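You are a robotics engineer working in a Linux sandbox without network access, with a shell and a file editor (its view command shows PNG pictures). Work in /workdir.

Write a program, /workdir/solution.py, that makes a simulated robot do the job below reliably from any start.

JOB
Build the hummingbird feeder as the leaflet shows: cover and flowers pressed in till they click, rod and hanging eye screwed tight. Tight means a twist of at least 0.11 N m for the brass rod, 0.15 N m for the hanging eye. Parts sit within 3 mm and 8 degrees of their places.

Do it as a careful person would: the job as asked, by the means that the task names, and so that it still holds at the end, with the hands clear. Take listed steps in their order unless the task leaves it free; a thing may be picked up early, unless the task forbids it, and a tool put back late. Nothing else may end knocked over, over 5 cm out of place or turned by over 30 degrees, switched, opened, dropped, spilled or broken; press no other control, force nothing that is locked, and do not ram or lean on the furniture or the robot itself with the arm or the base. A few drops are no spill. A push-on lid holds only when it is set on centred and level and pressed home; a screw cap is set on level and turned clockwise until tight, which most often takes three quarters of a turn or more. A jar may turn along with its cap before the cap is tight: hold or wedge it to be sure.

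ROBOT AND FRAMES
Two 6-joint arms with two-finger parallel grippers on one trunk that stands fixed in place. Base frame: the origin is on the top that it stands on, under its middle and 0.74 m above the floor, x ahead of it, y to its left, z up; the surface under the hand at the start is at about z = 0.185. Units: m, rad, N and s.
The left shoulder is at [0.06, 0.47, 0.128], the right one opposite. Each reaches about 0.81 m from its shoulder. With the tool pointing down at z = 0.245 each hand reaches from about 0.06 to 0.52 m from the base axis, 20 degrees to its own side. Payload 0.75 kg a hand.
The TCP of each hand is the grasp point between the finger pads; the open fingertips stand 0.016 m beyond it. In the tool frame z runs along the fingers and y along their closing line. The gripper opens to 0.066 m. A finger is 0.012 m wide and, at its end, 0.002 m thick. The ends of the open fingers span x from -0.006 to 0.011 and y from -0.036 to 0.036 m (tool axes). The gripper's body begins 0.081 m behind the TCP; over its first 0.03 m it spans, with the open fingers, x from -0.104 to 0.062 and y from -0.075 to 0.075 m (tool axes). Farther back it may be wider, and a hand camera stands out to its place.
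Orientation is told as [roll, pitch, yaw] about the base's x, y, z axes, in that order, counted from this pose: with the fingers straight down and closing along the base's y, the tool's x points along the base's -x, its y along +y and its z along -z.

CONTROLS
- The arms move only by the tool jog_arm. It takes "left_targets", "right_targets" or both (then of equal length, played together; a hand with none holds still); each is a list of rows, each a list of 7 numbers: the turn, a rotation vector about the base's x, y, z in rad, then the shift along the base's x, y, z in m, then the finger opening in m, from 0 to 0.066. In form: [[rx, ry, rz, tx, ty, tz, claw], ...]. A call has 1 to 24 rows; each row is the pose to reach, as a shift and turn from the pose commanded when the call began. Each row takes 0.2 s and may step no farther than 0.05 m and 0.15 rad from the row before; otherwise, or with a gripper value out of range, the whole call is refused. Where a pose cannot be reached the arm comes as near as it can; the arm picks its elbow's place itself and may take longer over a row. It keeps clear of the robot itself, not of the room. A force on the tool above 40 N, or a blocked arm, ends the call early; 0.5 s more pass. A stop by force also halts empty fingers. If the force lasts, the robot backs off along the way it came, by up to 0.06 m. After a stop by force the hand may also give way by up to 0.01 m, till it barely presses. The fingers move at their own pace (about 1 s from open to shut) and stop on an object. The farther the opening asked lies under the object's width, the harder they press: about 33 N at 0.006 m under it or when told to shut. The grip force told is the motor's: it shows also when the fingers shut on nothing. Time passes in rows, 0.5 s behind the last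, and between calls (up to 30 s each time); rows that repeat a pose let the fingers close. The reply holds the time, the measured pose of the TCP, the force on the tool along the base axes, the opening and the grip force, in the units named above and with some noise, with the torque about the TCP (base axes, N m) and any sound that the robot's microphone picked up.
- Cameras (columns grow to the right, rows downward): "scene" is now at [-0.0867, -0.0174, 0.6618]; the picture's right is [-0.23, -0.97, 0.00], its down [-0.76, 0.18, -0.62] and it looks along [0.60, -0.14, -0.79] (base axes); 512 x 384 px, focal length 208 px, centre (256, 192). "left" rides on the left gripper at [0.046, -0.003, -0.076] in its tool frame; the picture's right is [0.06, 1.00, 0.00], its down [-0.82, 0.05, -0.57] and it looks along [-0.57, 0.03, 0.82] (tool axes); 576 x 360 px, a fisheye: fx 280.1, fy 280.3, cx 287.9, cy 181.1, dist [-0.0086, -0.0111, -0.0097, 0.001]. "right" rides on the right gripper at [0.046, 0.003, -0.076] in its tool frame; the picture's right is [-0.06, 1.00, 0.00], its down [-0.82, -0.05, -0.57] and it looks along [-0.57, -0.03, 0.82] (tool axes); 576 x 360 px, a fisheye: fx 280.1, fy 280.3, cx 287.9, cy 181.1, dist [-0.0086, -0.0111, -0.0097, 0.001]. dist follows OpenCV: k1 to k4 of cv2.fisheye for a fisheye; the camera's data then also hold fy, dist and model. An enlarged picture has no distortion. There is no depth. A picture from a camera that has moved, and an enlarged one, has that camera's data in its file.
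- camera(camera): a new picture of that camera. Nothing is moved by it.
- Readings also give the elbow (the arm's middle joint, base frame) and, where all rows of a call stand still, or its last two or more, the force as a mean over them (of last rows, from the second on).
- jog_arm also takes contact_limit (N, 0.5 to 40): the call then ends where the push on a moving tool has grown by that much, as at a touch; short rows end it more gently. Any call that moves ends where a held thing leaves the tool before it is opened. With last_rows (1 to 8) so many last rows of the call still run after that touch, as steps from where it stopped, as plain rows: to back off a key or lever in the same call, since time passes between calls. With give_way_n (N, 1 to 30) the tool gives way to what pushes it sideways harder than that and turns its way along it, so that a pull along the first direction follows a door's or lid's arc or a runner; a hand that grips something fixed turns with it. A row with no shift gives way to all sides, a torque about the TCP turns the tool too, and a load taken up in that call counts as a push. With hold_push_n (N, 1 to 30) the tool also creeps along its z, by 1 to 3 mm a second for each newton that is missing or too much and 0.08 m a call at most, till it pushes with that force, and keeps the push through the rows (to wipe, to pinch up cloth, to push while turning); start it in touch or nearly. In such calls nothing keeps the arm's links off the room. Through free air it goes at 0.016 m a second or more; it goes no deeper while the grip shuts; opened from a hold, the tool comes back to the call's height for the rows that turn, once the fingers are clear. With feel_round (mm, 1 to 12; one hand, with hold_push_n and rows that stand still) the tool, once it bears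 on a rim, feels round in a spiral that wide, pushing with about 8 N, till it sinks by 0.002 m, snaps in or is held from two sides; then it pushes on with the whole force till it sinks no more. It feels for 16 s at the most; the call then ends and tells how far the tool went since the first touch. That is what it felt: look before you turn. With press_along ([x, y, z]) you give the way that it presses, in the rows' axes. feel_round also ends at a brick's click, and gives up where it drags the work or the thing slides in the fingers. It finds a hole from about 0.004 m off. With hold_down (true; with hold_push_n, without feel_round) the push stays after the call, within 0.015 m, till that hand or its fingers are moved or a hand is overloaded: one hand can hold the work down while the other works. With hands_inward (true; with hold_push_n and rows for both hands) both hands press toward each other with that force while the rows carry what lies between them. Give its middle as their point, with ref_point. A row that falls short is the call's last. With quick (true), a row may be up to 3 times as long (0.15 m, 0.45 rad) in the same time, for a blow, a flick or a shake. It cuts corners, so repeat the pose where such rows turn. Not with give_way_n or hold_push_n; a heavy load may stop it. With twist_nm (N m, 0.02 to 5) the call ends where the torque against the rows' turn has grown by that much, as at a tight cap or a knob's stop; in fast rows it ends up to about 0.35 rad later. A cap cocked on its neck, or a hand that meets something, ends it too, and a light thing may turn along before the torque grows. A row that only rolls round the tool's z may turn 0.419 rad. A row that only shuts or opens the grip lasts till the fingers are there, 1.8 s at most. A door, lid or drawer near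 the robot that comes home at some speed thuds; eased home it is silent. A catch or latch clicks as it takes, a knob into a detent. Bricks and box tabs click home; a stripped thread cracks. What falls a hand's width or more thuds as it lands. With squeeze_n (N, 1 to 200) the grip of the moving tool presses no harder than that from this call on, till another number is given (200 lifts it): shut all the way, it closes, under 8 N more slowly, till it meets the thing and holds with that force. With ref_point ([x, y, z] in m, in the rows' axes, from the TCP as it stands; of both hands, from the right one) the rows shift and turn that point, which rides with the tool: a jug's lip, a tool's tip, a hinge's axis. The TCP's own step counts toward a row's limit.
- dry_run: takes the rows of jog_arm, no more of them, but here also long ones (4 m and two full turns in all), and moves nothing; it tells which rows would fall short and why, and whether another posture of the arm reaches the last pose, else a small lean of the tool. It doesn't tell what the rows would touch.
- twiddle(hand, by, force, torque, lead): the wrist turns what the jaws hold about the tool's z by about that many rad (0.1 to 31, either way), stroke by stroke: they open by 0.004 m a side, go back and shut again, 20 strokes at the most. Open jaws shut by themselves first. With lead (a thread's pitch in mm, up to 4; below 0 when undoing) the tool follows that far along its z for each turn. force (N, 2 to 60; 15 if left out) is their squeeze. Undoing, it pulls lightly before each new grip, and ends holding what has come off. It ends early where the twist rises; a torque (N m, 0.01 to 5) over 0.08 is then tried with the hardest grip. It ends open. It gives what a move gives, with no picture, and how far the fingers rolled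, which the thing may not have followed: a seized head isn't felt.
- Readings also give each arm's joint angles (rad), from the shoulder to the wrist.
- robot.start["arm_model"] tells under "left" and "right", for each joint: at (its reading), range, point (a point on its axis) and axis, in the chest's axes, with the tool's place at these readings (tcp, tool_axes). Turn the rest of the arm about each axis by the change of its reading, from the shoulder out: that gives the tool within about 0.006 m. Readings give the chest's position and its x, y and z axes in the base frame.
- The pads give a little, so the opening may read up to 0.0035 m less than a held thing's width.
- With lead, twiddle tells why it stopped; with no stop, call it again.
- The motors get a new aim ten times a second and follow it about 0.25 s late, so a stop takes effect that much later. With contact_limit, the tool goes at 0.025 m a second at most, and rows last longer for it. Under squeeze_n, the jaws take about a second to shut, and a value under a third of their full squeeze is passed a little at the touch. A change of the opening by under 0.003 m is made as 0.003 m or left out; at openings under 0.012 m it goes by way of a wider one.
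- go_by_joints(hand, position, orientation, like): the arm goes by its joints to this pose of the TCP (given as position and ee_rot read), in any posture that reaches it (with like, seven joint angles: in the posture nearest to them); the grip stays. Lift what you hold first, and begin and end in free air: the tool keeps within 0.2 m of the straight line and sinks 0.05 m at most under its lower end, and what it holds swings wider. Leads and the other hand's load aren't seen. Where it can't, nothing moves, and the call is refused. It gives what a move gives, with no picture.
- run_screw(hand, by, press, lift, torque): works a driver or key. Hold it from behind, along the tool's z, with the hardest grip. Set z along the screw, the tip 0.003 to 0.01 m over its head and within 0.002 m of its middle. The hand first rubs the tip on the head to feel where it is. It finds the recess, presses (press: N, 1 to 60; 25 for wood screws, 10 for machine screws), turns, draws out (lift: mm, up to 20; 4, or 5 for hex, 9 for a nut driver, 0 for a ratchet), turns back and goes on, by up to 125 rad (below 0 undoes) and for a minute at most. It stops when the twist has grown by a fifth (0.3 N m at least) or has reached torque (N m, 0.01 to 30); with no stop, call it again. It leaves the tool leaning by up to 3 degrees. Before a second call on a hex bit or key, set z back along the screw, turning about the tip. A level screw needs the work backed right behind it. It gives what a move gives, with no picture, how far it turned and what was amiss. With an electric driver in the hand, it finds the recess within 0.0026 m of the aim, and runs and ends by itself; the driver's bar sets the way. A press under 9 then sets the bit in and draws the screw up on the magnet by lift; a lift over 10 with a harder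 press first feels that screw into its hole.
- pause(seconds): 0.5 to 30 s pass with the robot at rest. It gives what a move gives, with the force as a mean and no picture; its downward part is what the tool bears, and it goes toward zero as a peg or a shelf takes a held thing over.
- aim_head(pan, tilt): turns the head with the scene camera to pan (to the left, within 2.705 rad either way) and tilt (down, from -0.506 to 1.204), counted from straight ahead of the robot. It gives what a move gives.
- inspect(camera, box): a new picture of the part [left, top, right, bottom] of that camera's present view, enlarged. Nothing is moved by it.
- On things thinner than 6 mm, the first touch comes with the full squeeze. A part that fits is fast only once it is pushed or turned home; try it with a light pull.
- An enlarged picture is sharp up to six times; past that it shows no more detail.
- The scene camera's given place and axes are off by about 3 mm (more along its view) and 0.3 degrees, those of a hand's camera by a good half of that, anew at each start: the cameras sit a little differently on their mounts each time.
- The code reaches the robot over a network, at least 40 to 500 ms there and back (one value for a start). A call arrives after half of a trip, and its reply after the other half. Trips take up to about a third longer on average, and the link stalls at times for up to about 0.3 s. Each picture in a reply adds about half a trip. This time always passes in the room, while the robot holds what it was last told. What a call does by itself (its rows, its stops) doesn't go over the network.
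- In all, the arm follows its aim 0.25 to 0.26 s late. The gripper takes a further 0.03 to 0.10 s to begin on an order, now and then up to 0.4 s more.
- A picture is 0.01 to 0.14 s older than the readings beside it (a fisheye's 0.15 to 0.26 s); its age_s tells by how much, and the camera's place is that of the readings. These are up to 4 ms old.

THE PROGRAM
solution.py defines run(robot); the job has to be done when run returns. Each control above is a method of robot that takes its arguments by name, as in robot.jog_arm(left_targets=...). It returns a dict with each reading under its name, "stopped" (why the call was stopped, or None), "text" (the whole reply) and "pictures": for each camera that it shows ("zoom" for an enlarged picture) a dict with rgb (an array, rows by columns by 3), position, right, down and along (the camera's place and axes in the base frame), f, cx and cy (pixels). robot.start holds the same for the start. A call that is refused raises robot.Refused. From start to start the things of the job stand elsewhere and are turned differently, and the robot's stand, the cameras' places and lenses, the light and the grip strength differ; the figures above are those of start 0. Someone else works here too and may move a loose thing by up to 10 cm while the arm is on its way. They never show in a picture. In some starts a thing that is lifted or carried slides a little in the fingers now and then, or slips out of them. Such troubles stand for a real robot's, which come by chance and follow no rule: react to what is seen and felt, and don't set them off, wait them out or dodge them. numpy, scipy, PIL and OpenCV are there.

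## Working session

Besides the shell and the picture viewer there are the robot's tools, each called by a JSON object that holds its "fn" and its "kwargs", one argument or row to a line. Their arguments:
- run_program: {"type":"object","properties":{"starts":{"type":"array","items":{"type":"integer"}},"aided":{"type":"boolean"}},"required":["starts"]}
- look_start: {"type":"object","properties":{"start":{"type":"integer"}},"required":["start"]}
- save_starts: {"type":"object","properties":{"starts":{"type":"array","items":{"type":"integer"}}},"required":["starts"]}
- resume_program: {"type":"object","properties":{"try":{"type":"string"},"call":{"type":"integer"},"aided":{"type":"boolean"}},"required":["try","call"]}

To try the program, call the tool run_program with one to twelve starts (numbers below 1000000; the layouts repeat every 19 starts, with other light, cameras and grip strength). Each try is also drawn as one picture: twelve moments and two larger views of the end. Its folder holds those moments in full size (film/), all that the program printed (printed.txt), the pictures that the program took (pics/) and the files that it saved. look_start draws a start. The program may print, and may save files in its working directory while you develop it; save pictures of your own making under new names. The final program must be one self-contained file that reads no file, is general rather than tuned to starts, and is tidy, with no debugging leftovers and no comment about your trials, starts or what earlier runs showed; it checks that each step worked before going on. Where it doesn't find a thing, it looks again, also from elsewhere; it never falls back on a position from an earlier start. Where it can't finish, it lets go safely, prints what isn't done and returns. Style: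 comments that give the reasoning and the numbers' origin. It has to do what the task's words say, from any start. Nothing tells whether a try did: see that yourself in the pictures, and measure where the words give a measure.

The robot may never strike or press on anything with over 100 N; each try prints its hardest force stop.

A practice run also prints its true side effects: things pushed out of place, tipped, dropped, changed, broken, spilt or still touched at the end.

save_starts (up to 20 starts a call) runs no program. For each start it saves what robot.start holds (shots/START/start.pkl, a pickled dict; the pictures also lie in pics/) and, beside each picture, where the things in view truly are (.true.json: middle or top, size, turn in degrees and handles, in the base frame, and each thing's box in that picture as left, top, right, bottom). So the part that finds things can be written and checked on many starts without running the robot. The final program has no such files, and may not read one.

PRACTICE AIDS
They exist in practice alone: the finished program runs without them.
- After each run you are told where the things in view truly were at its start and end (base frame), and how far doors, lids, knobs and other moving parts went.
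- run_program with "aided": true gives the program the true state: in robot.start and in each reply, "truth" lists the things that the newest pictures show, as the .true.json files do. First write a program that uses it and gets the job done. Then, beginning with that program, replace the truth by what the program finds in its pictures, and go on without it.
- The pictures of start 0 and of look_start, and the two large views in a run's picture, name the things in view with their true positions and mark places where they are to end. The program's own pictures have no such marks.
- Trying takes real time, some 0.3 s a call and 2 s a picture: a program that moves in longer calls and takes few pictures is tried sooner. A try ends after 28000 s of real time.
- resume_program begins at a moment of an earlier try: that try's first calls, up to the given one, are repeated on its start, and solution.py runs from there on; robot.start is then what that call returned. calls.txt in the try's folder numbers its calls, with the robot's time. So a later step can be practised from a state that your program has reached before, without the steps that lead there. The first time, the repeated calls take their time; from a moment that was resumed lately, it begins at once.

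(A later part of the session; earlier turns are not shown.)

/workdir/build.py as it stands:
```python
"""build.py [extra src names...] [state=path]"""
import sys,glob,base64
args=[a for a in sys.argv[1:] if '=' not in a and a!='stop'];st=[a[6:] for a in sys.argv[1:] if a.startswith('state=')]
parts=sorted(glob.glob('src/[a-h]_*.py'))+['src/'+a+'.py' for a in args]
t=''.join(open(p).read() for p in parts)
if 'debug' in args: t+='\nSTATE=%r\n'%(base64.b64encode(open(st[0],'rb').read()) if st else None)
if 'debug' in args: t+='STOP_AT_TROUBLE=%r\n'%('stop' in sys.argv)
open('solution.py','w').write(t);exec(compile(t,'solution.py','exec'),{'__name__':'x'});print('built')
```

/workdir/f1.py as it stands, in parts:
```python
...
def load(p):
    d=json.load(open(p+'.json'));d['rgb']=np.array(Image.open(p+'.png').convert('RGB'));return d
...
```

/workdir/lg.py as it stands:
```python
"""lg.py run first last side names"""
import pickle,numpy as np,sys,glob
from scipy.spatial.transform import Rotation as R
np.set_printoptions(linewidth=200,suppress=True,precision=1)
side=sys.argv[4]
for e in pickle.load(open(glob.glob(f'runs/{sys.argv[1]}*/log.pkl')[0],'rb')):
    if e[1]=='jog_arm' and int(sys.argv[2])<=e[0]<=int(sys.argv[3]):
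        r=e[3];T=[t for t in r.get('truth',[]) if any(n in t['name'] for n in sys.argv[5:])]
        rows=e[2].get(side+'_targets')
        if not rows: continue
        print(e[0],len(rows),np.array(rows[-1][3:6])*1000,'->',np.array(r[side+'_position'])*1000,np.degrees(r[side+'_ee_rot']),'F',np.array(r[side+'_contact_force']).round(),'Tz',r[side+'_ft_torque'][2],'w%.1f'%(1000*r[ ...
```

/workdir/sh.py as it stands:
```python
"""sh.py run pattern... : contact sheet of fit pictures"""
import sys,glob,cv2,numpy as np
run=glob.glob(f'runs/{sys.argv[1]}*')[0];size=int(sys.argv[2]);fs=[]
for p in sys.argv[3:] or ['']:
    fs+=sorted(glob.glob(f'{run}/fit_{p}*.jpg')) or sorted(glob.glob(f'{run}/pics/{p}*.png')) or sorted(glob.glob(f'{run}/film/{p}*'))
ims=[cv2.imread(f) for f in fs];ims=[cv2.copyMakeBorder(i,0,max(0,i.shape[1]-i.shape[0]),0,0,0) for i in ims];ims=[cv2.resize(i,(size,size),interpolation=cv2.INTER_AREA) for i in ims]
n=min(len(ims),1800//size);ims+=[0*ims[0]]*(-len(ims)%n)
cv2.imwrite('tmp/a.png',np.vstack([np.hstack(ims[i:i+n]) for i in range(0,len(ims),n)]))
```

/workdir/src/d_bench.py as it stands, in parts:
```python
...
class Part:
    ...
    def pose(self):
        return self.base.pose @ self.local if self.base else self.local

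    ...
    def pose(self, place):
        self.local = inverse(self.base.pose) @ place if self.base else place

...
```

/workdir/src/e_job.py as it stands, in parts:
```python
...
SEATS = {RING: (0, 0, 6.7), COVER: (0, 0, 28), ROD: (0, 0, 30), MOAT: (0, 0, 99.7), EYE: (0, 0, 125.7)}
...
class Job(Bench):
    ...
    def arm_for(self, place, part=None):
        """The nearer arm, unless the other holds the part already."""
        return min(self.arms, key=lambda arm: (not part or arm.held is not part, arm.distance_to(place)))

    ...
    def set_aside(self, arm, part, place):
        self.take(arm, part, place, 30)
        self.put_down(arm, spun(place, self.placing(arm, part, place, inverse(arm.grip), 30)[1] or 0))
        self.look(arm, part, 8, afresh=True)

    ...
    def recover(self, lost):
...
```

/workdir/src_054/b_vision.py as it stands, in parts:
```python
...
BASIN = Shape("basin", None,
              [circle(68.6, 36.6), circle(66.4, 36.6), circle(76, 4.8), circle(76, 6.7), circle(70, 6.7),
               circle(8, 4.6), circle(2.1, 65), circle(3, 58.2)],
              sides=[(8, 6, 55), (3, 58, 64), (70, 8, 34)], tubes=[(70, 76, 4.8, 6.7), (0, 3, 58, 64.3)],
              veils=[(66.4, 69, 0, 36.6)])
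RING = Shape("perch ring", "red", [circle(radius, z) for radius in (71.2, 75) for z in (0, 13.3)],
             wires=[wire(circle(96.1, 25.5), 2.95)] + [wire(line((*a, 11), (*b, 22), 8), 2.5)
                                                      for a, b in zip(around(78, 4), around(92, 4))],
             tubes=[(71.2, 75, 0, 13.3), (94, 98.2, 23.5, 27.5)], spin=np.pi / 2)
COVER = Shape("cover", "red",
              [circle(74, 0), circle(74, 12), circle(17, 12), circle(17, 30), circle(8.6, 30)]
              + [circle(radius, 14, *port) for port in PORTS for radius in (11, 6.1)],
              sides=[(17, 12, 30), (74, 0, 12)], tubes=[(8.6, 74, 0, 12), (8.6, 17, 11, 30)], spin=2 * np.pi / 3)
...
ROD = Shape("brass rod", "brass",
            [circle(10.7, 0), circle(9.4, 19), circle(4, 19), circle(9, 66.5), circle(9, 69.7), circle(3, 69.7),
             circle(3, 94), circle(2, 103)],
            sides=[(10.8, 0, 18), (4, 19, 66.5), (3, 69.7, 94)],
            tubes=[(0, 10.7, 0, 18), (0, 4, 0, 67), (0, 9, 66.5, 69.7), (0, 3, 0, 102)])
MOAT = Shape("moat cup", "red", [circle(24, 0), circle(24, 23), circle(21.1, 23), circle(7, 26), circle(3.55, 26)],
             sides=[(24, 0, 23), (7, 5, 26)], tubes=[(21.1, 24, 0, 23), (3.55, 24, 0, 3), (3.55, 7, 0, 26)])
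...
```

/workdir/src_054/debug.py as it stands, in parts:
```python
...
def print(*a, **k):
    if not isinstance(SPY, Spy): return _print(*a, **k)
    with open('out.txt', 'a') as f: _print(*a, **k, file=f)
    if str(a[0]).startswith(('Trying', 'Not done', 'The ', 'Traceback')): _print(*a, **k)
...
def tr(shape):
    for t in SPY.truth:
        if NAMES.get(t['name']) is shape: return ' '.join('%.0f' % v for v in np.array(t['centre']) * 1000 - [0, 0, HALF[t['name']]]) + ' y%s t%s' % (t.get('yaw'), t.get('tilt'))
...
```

{"fn": "resume_program", "kwargs": {
  "try": "057_start197",
  "call": 795,
  "aided": true
}}

```text
start 197: the program ran to its end; ended at 3582 s after 335 calls; force stops 0; side effects: none; picture: runs/058_start197/film.png
truly, at the start (base frame, m): nectar basin middle [0.499, 0.063, 0.033], turned -95.0 degrees; perch ring middle [0.429, -0.225, 0.02], turned 88.0 degrees; ant moat cup middle [0.597, -0.172, 0.018], turned 88.0 degrees; feeder cover middle [0.445, 0.304, 0.02], turned 89.0 degrees; flower port middle [0.604, 0.243, 0.019], turned 89.0 degrees; flower port middle [0.605, 0.303, 0.019], turned 89.0 degrees; flower port middle [0.574, 0.394, 0.017], turned -104.0 degrees; brass rod middle [0.597, -0.244, 0.057], turned 88.0 degrees; hanging eye middle [0.595, -0.304, 0.029], turned 88.0 degrees; breakfast plate middle [0.255, -0.73, 0.196], turned -180.0 degrees; berry bowl middle [0.295, -0.935, 0.208], turned -180.0 degrees; flower tray middle [0.485, 0.304, 0.009], turned 89.0 degrees; feeder leaflet middle [0.18, 0.003, 0.133], turned 94.0 degrees
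truly, at the end (base frame, m): nectar basin middle [0.463, -0.242, 0.038], turned -135.0 degrees; perch ring middle [0.461, -0.242, 0.026], turned 34.0 degrees; ant moat cup middle [0.427, -0.22, 0.066], turned 81.0 degrees; feeder cover middle [0.463, -0.242, 0.048], turned 64.0 degrees; flower port middle [0.506, -0.264, 0.049], turned 32.0 degrees; flower port middle [0.459, -0.194, 0.049], turned 3.0 degrees; flower port middle [0.423, -0.269, 0.049], turned -14.0 degrees; brass rod middle [0.382, -0.231, 0.046], turned -80.0 degrees; hanging eye middle [0.62, -0.282, 0.016], turned 24.0 degrees; breakfast plate middle [0.255, -0.73, 0.196], turned -180.0 degrees; flower tray middle [0.485, 0.304, 0.009], turned 89.0 degrees; perch tray middle [0.479, -0.227, 0.007], turned 88.0 degrees
Trying to set the eye on: the held thing left the tool (test).
Trying to set the eye on: the cover isn't where it should be.
Trying to set the eye on: can't find the cover.
Trying to set the eye on: can't find the cover.
Trying to set the eye on: can't find the cover.
Trying to set the eye on: can't find the cover.
Trying to set the eye on: can't find the cover.
Trying to set the eye on: can't find the cover.
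Not done: set the eye on; screw the eye tight.
```

```bash
cd /workdir && sed -n '1,45p' runs/058_start197/out.txt | cut -c1-210; ls runs/058_start197/film; python3 sh.py 058 440 8 && echo ok
```

```text
## 10 set the eye on call 795 t 1542.1
 [798] sight_of hanging eye by right m0.85 s0.99 at [ 590.4 -304.3    5.9] moved [-3.9 -0.4  6.5] [-0.4  0.3  0.4]
 [801] sight_of hanging eye by right m0.80 s1.01 at [ 591.9 -305.4    5.4] moved [ 1.6 -1.  -0.5] [ 0.3  0.  -0.2]
   804 aim r tilt0 [ 591.8 -304.8   29.5] [ 0.2 -0.1] F [-4.  0. -4.] Tz 0.0 roll -1.228 w 38.0 | 466 -245 6 y-135.0 t0
 [807] sight_of hanging eye by right m0.90 s0.84 at [ 590.9 -305.4   33.7] moved [-1.  -1.2 -1. ] [-0.2 -0.6 -0.4]
   807 grasp r tilt0 [ 591.6 -303.8   58.7] [0.5 0. ] F [ 2.  0. -9.] Tz 0.02 roll -1.225 w 21.0 | 593 -304 33 y87.0 t1
!! DROP hanging eye [ 561.3 -244.6   24. ] call 817
Trying to set the eye on: the held thing left the tool (test).
!! recover None call 817
 [830] sight_of hanging eye by right m0.20 s1.01 at [ 609.7 -297.1   38.8] moved [18.8  8.3  5.2] [-0.1  0.1 17. ]
 [830] sight_of hanging eye by right m0.42 s0.99 at [ 619.  -289.    18.8] moved [ 28.1  16.4 -14.8] [ 10.3 -19.7   8.3]
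## 10 set the eye on call 834 t 1633.8
 [837] sight_of hanging eye by right m0.69 s1.01 at [ 607.1 -262.2   15.7] moved [-0.7 -1.3  3.6] [-2.  -0.4 -1.5]
!! make way hanging eye [ 615.6 -281.9   16.3] 88 call 837
 [840] sight_of cover by right m0.17 s0.77 at [ 447.5 -251.8   32.6] moved [ 20.3 -23.2   0.3] [ 0.1 -0.   9.6]
 [840] sight_of cover by right m0.20 s0.84 at [ 438.4 -251.9   39.9] moved [ 11.1 -23.3   7.6] [ 9.9  3.5 38.5]
Trying to set the eye on: the cover isn't where it should be.
!! recover cover call 840
 [853] sight_of cover by right m0.48 s0.84 at [ 458.9 -242.5   32.9] moved [ 31.7 -13.8   0.5] [-0.   0.1  4.1]
 [853] sight_of cover by right m0.29 s0.79 at [ 444.8 -240.8   48.2] moved [ 17.5 -12.1  15.9] [-1.1  6.   4. ]
Trying to set the eye on: can't find the cover.
!! recover None call 887
 [900] sight_of cover by right m0.47 s0.91 at [ 459.7 -244.4   31.7] moved [ 0.8 -2.  -1.2] [0.  0.2 0.3]
 [900] sight_of cover by right m0.48 s0.91 at [ 459.7 -244.4   31.7] moved [ 0.8 -2.  -1.1] [0.1 0.4 0.4]
Trying to set the eye on: can't find the cover.
!! recover None call 935
 [948] sight_of cover by right m0.43 s0.92 at [ 459.9 -241.8   32.4] moved [0.2 2.6 0.7] [-0.2 -0.4 -0.3]
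 [948] sight_of cover by right m0.43 s0.92 at [ 459.9 -241.8   32.4] moved [0.2 2.6 0.7] [-0.2 -0.4 -0.3]
Trying to set the eye on: can't find the cover.
!! recover None call 982
 [995] sight_of cover by right m0.44 s0.89 at [ 458.4 -243.4   32.2] moved [-1.3  1.1  0.5] [ 0.6  0.3 -0.2]
 [995] sight_of cover by right m0.44 s0.89 at [ 458.5 -243.6   32. ] moved [-1.2  0.9  0.3] [-0.1  0.1 -0.2]
Trying to set the eye on: can't find the cover.
!! recover None call 1029
 [1042] sight_of cover by right m0.43 s0.89 at [ 459.3 -243.7   31.7] moved [-0.4  0.8 -0. ] [ 0.1  0.3 -0.1]
 [1042] sight_of cover by right m0.43 s0.90 at [ 459.3 -243.8   31.7] moved [-0.4  0.7  0. ] [-0.1  0.2 -0.1]
Trying to set the eye on: can't find the cover.
!! recover None call 1076
 [1089] sight_of cover by right m0.43 s0.90 at [ 459.5 -242.5   32.8] moved [-0.2  1.9  1.1] [-0.  -0.2 -0.3]
 [1089] sight_of cover by right m0.43 s0.89 at [ 459.5 -242.5   32.8] moved [-0.2  1.9  1.1] [-0.  -0.2 -0.3]
Trying to set the eye on: can't find the cover.
Not done: set the eye on; screw the eye tight.
00_699s.png
01_819s.png
02_912s.png
03_1074s.png
04_1265s.png
05_1479s.png
06_1653s.png
07_1958s.png
08_2313s.png
09_2740s.png
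10_3089s.png
11_3582s.png
ok
```

View /workdir/tmp/a.png

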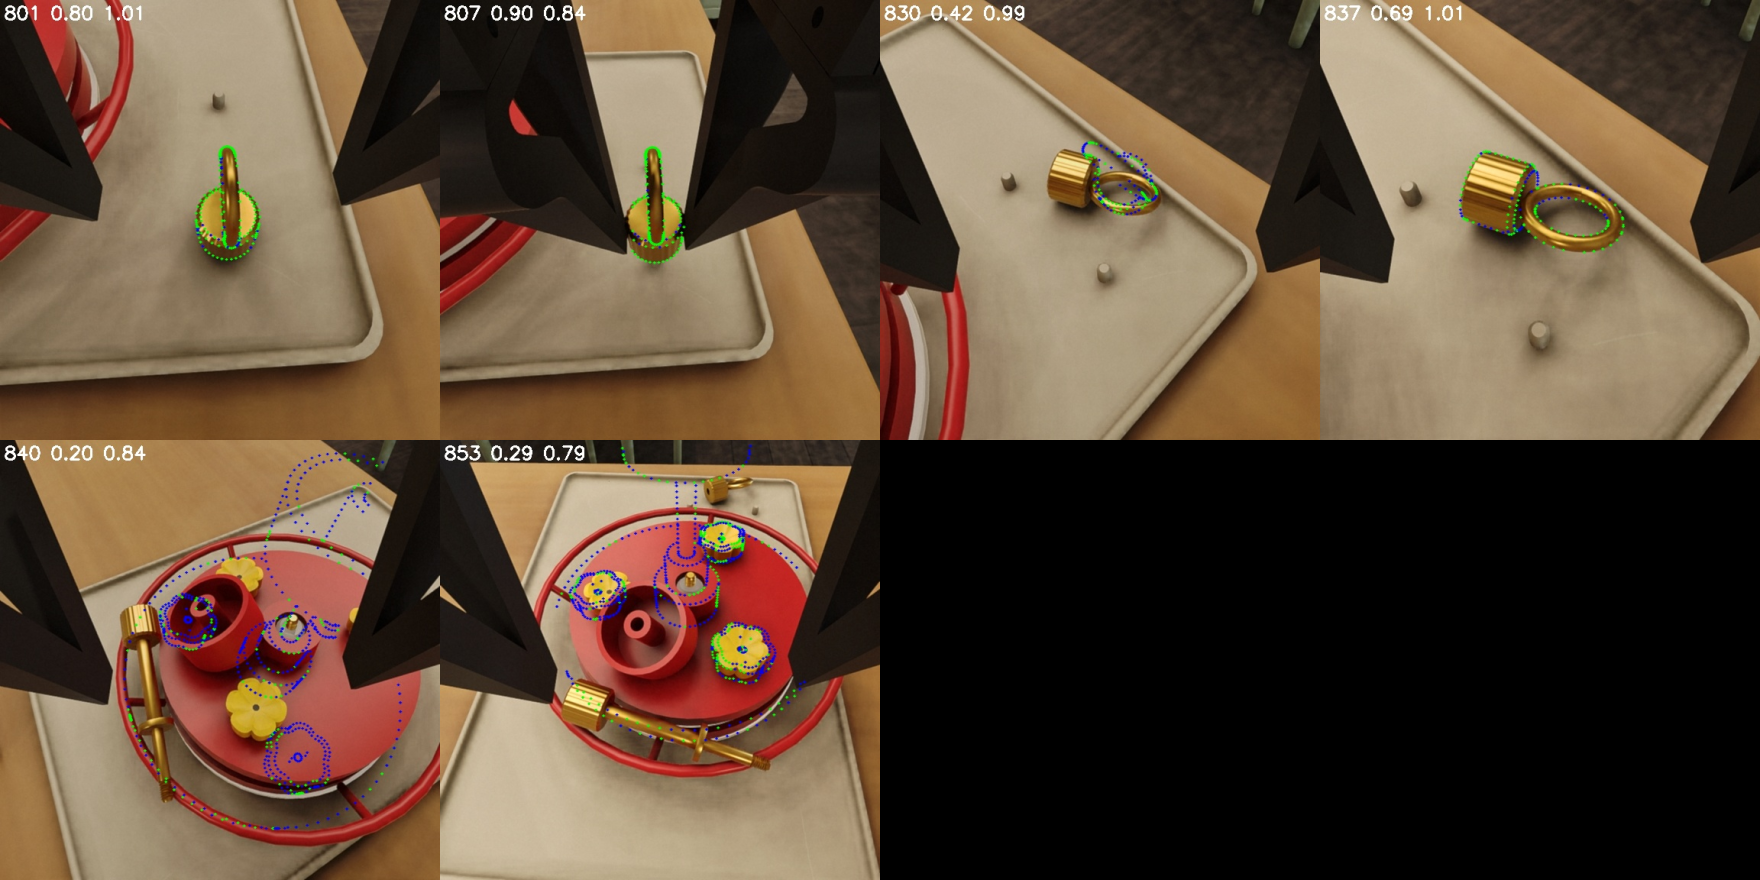

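```bash
cd /workdir && python3 - <<'EOF'
import cv2,glob,pickle,numpy as np
fs=sorted(glob.glob('runs/058_start197/film/*'))[3:7]
ims=[]
for f in fs:
    im=cv2.imread(f);h,w=im.shape[:2]
    im=cv2.resize(im[int(.3*h):int(.7*h),int(.5*w):int(.85*w)],(450,386),interpolation=cv2.INTER_CUBIC);cv2.putText(im,f.split('/')[-1],(5,22),0,0.7,(255,255,255),2);ims.append(im)
cv2.imwrite('tmp/a.png',np.hstack(ims))
for run in ('057','058'):
    for e in pickle.load(open(f'runs/{run}_start197/log.pkl','rb')):
        if e[1]!='sight' and e[0] in (796,797,798) and e[3].get('truth'):
            print(run,e[0],e[1],[(t['name'],(np.array(t['centre'])*1000).round().tolist(),t.get('tilt')) for t in e[3]['truth'] if t['name'] in('brass rod','ant moat cup','nectar basin')])
EOF
```

```text
057 796 jog_arm [('nectar basin', [431.0, -228.0, 38.0], 0), ('ant moat cup', [431.0, -229.0, 146.0], 0), ('brass rod', [431.0, -228.0, 115.0], 0)]
057 797 go_by_joints [('nectar basin', [431.0, -228.0, 38.0], 0), ('ant moat cup', [431.0, -229.0, 146.0], 0), ('brass rod', [431.0, -228.0, 115.0], 0)]
057 798 inspect [('nectar basin', [431.0, -228.0, 38.0], 0), ('ant moat cup', [431.0, -229.0, 146.0], 0), ('brass rod', [431.0, -228.0, 115.0], 0)]
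058 796 jog_arm [('nectar basin', [466.0, -245.0, 38.0], 0), ('ant moat cup', [432.0, -226.0, 67.0], 25), ('brass rod', [385.0, -234.0, 46.0], 94)]
058 797 go_by_joints [('nectar basin', [466.0, -245.0, 38.0], 0), ('ant moat cup', [432.0, -226.0, 67.0], 25), ('brass rod', [385.0, -234.0, 46.0], 94)]
058 798 inspect [('nectar basin', [466.0, -245.0, 38.0], 0), ('ant moat cup', [432.0, -226.0, 67.0], 25), ('brass rod', [385.0, -234.0, 46.0], 94)]
```

View /workdir/tmp/a.png

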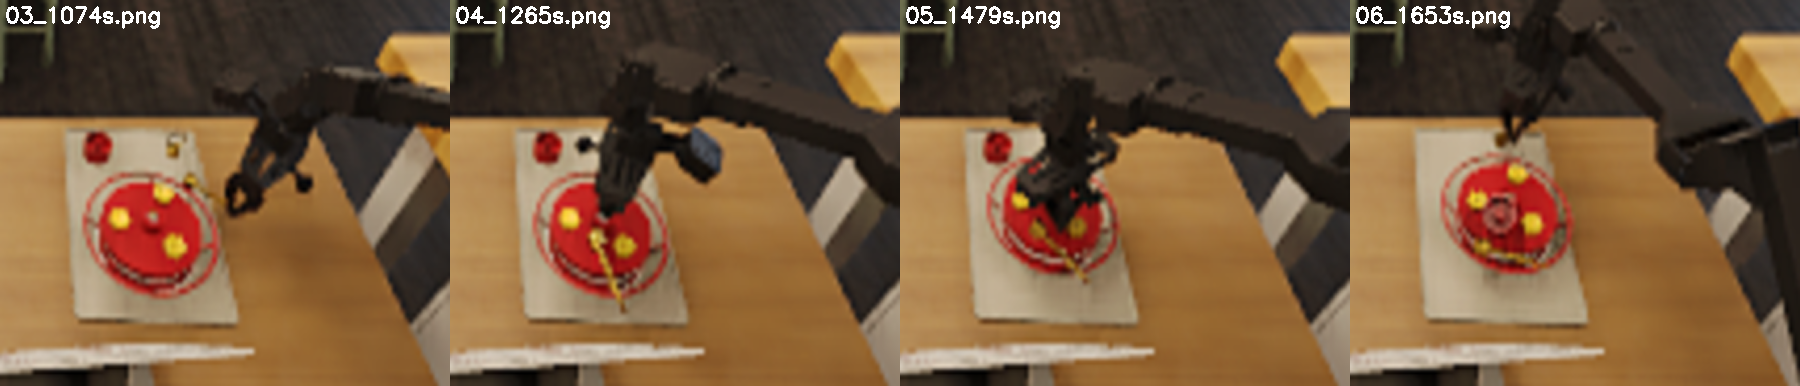

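```bash
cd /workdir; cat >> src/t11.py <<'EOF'
ATTEMPTS = 5
EOF
python3 build.py debug full t11 state=runs/051_start147/state_9.bin
```

```text
built
```

{"fn": "resume_program", "kwargs": {
  "try": "051_start147",
  "call": 478,
  "aided": true
}}

```text
start 147: the program ran to its end; ended at 1022 s after 151 calls; force stops 1, the hardest at 40 N; side effects: none; picture: runs/059_start147/film.png
truly, at the start (base frame, m): nectar basin middle [0.518, -0.029, 0.033], turned -31.0 degrees; perch ring middle [0.435, -0.292, 0.02], turned 93.0 degrees; ant moat cup middle [0.596, -0.223, 0.018], turned 93.0 degrees; feeder cover middle [0.42, 0.258, 0.02], turned 90.0 degrees; flower port middle [0.58, 0.198, 0.019], turned 90.0 degrees; flower port middle [0.58, 0.258, 0.019], turned 90.0 degrees; flower port middle [0.523, 0.33, 0.017], turned -87.0 degrees; brass rod middle [0.604, -0.294, 0.057], turned 93.0 degrees; breakfast plate middle [0.255, -0.78, 0.196], turned 180.0 degrees; feeder leaflet middle [0.178, 0.063, 0.133], turned 88.0 degrees; blender speed dial middle [0.102, -0.8, 0.27], turned to 0.0 degrees (shut 0.0, open 120.0); berry bowl middle [0.295, -0.985, 0.208], turned 180.0 degrees; flower tray middle [0.46, 0.258, 0.009], turned 90.0 degrees; blender middle [0.01, -0.8, 0.26], turned 90.0 degrees
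truly, at the end (base frame, m): nectar basin middle [0.434, -0.292, 0.038], turned -65.0 degrees; perch ring middle [0.433, -0.293, 0.026], turned 66.0 degrees; ant moat cup middle [0.434, -0.292, 0.146], turned 83.0 degrees; feeder cover middle [0.434, -0.292, 0.048], turned 56.0 degrees; flower port middle [0.474, -0.32, 0.049], turned 16.0 degrees; flower port middle [0.438, -0.245, 0.049], turned -13.0 degrees; flower port middle [0.391, -0.313, 0.049], turned -85.0 degrees; brass rod middle [0.434, -0.292, 0.115], turned 100.0 degrees; hanging eye middle [0.434, -0.292, 0.183], turned 24.0 degrees; breakfast plate middle [0.255, -0.78, 0.196], turned 180.0 degrees; perch tray middle [0.486, -0.29, 0.007], turned 93.0 degrees; flower tray middle [0.46, 0.258, 0.009], turned 90.0 degrees
truly, parts that move: blender speed dial turns from 0 (shut) to 120 (open) degrees: 0 at the start, 0 to 0 on the way, 0 at the end
Trying to set the eye on: the right arm was stopped: stopped in row 7 (right hand): the force on the tool passed its limit at 40 N (the readings are from after the stop); the commanded pose is now the measured one.
The feeder is built.
```

```bash
cd /workdir && sed -n '1,22p' runs/059_start147/out.txt | cut -c1-210; python3 lg.py 059 486 500 right eye basin
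```

```text
## 10 set the eye on call 478 t 756.0
 [481] sight_of hanging eye by right m0.84 s1.00 at [ 603.9 -356.8   10.5] moved [-0.6 -0.5  8.9] [-0.3  0.1  0.2]
 [484] sight_of hanging eye by right m0.77 s1.00 at [ 607.1 -358.3    9.3] moved [ 3.2 -1.6 -1.1] [ 0.5 -0.2  0.1]
   487 aim r tilt0 [ 607.1 -358.3   34.1] [ 0.1 -0.4] F [-0. -0. -1.] Tz 0.0 roll -1.479 w 38.2 | 432 -291 6 y-62.0 t0
   488 aim r tilt0 [ 606.9 -357.9   32.6] [-0.1 -0.4] F [-23.  -6.  -1.] Tz 0.03 roll -1.477 w 38.2 | 432 -291 6 y-62.0 t0
 [491] sight_of hanging eye by right m0.83 s0.77 at [ 606.2 -357.6   38.7] moved [-0.4  0.9  0.3] [-0.2  0.2 -0.4]
   491 grasp r tilt0 [ 606.3 -358.2   61.6] [ 0.2 -0.2] F [ 1. -0. -9.] Tz -0.03 roll -1.478 w 19.4 | 607 -354 34 y93.0 t0
   [492] jog_arm  ["right hand out of reach, approached as far as the arm can: row 18 (row 18: the arm can't take that pose from this posture; short by 0.006 m and 0.017 rad)"]
   [494] jog_arm stopped in row 7 (right hand): the force on the tool passed its limit at 40 N (t 
Trying to set the eye on: the right arm was stopped: stopped in row 7 (right hand): the force on the tool passed its limit at 40 N (the readings are from after the stop); the commanded pose is now the measured 
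!! recover None call 494
 [501] sight_of hanging eye by right m0.84 s0.77 at [ 607.1 -359.3   37.8] moved [ 0.   0.2 -0.3] [-0.1 -0.1  0. ]
## 10 set the eye on call 501 t 793.6
 [504] sight_of hanging eye by right m0.86 s0.77 at [ 424.2 -294.8  187.3] moved [-0.7 -0.3  0.9] [ 0.  0. -0.]
 [504] sight_of cover by right m0.81 s0.83 at [ 428.8 -292.2   36.7] moved [0.8 1.1 0.7] [-0.3 -0.2 -0. ]
   507 aim r tilt3 [ 426.1 -293.3  209.9] [2.4 1.2] F [-3. -1. -5.] Tz -0.04 roll -0.123 w 19.4 | 429 -292 183 y29.0 t3 | 432 -291 6 y-62.0 t0
   508 bring r tilt0 [ 429.1 -292.3  190.4] [-0.3 -0.1] F [-14.  -8.  -1.] Tz 0.02 roll -0.123 w 19.4 | 432 -291 163 y29.0 t0 | 432 -291 6 y-62.0 t0
   510 twist r tilt1 [ 428.3 -290.7  190.3] [-0.7  0.5] F [ 4.  4. -2.] Tz 0.09 roll 0.371 w 19.4 | 432 -292 163 y1.0 t0 | 432 -291 6 y-62.0 t0
 [512] sight_of cover by right m0.71 s0.78 at [ 429.6 -290.8   40.3] moved [0.8 1.4 1.8] [ 0.  -0.7 -0.2]
   513 caught=True r tilt1 [ 427.5 -291.2  190.3] [-0.8  0.4] F [-1. -1.  6.] Tz -0.02 roll 0.373 w 19.4 | 432 -292 163 y1.0 t0 | 431 -292 6 y-62.0 t0
== 10 at call 514
## 11 screw the eye tight call 514 t 816.0
486 4 [ -3.8   2.8 -27.4] -> [ 606.2 -356.3   34.2] [ 0.   2.2 97.7] F [4. 1. 6.] Tz -0.07 w38.2 | 432 -291 38 y-62.0 t0 | 608 -354 29 y93.0 t0 
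487 2 [ 4.3 -1.4 15.3] -> [ 606.8 -357.6   34.2] [-0.2  2.7 97.8] F [-0. -0. -1.] Tz 0.0 w38.2 | 432 -291 38 y-62.0 t0 | 608 -354 29 y93.0 t0 
488 2 [ -2.9  -0.3 -14. ] -> [ 606.6 -357.2   32.7] [ 0.   2.6 97.7] F [-23.  -6.  -1.] Tz 0.03 w38.2 | 432 -291 38 y-62.0 t0 | 608 -354 29 y93.0 t0 
489 3 [0. 0. 0.] -> [ 607.3 -357.8   32.2] [-0.2  2.7 97.7] F [-7. -1.  2.] Tz 0.0 w19.4 | 432 -291 38 y-62.0 t0 | 607 -354 29 y93.0 t0 
490 4 [ 3.3  0.3 56.7] -> [ 606.8 -357.7   60.5] [-0.2  2.7 97.6] F [ 1. -0. -9.] Tz -0.03 w19.4 | 432 -291 38 y-62.0 t0 | 606 -354 57 y93.0 t0 
492 21 [-70.9  33.  -24.8] -> [ 546.4 -332.3  124.9] [-52.1  -5.2 100.4] F [-0.  2.  6.] Tz -0.21 w19.4 | 432 -291 38 y-62.0 t0 | 550 -335 123 y96.0 t52 
494 8 [  0.1  -0.6 -30. ] -> [ 551.8 -318.9   92.9] [-57.2 -13.5  98.5] F [-2.  1.  0.] Tz 0.37 w19.4 | 432 -291 38 y-62.0 t0 | 557 -324 93 y94.0 t58 STOP
497 4 [ 3.3  0.7 11.3] -> [ 552.5 -319.2   94.2] [-57.4 -13.1  98.6] F [-2. -1. -4.] Tz -0.08 w19.4 | 432 -291 38 y-62.0 t0 | 557 -324 94 y94.0 t59 
498 5 [ 1.4 -1.3 52.3] -> [ 556.5 -318.6  140.3] [-58.5 -12.4  99.1] F [  2.   1. -12.] Tz -0.01 w19.4 | 432 -291 38 y-62.0 t0 | 561 -322 140 y95.0 t60 
499 21 [ 47.  -40.6 -97.8] -> [ 603.7 -360.5   66.1] [ 0.1  2.8 97.6] F [3. 2. 6.] Tz -0.06 w19.4 | 432 -291 38 y-62.0 t0 | 603 -357 62 y93.0 t0 
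```

```bash
cd /workdir; cat > src/t12.py <<'EOF'

# practice only: carry the feeder with rod and cup on it to the middle, as make_way would
ATTEMPTS = 4
_test = test
def test(job):
    job.attempt = 0
    try:
        job.set_aside(job.arm_for(job.rooms[RING]), job.cover, pose(job.rooms[BASIN] + SEATS[COVER]))
        print('!! moved', tr(BASIN), '|', tr(ROD), '|', tr(MOAT))
    except Trouble as e:
        print('Trying the test:', e)
        job.recover(e.lost)
    _test(job)
EOF
python3 build.py debug full t12 state=runs/051_start147/state_9.bin
```

```text
built
```

{"fn": "resume_program", "kwargs": {
  "try": "051_start147",
  "call": 478,
  "aided": true
}}

```text
start 147: the program ran to its end; ended at 1141 s after 187 calls; force stops 0; side effects: none; picture: runs/060_start147/film.png
truly, at the start (base frame, m): nectar basin middle [0.518, -0.029, 0.033], turned -31.0 degrees; perch ring middle [0.435, -0.292, 0.02], turned 93.0 degrees; ant moat cup middle [0.596, -0.223, 0.018], turned 93.0 degrees; feeder cover middle [0.42, 0.258, 0.02], turned 90.0 degrees; flower port middle [0.58, 0.198, 0.019], turned 90.0 degrees; flower port middle [0.58, 0.258, 0.019], turned 90.0 degrees; flower port middle [0.523, 0.33, 0.017], turned -87.0 degrees; brass rod middle [0.604, -0.294, 0.057], turned 93.0 degrees; breakfast plate middle [0.255, -0.78, 0.196], turned 180.0 degrees; feeder leaflet middle [0.178, 0.063, 0.133], turned 88.0 degrees; blender speed dial middle [0.102, -0.8, 0.27], turned to 0.0 degrees (shut 0.0, open 120.0); berry bowl middle [0.295, -0.985, 0.208], turned 180.0 degrees; flower tray middle [0.46, 0.258, 0.009], turned 90.0 degrees; blender middle [0.01, -0.8, 0.26], turned 90.0 degrees
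truly, at the end (base frame, m): nectar basin middle [0.431, -0.293, 0.038], turned 55.0 degrees; perch ring middle [0.432, -0.294, 0.026], turned -174.0 degrees; ant moat cup middle [0.431, -0.293, 0.146], turned -152.0 degrees; feeder cover middle [0.431, -0.293, 0.048], turned 176.0 degrees; flower port middle [0.435, -0.245, 0.049], turned 136.0 degrees; flower port middle [0.388, -0.314, 0.049], turned 107.0 degrees; flower port middle [0.471, -0.32, 0.049], turned 35.0 degrees; brass rod middle [0.431, -0.293, 0.115], turned -140.0 degrees; hanging eye middle [0.431, -0.293, 0.183], turned 9.0 degrees; perch tray middle [0.486, -0.289, 0.007], turned 93.0 degrees; breakfast plate middle [0.255, -0.78, 0.196], turned 180.0 degrees; flower tray middle [0.46, 0.258, 0.009], turned 90.0 degrees
truly, parts that move: blender speed dial turns from 0 (shut) to 120 (open) degrees: 0 at the start, 0 to 0 on the way, 0 at the end
The feeder is built.
```

```bash
cd /workdir && python3 build.py && md5sum solution.py && wc -l solution.py && awk 'length>120' solution.py | head && grep -n -i -E "open\(|pickle|truth|debug|trial|start 0|\brun [0-9]" solution.py | head -20; python3 -c "import ast;ast.parse(open('solution.py').read());print('ok')"; ls runs | tail -5
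```

```text
built
f3da9ba543487bde0230518b247f70ab  solution.py
1770 solution.py
ok
056_start197
057_start197
058_start197
059_start147
060_start147
```

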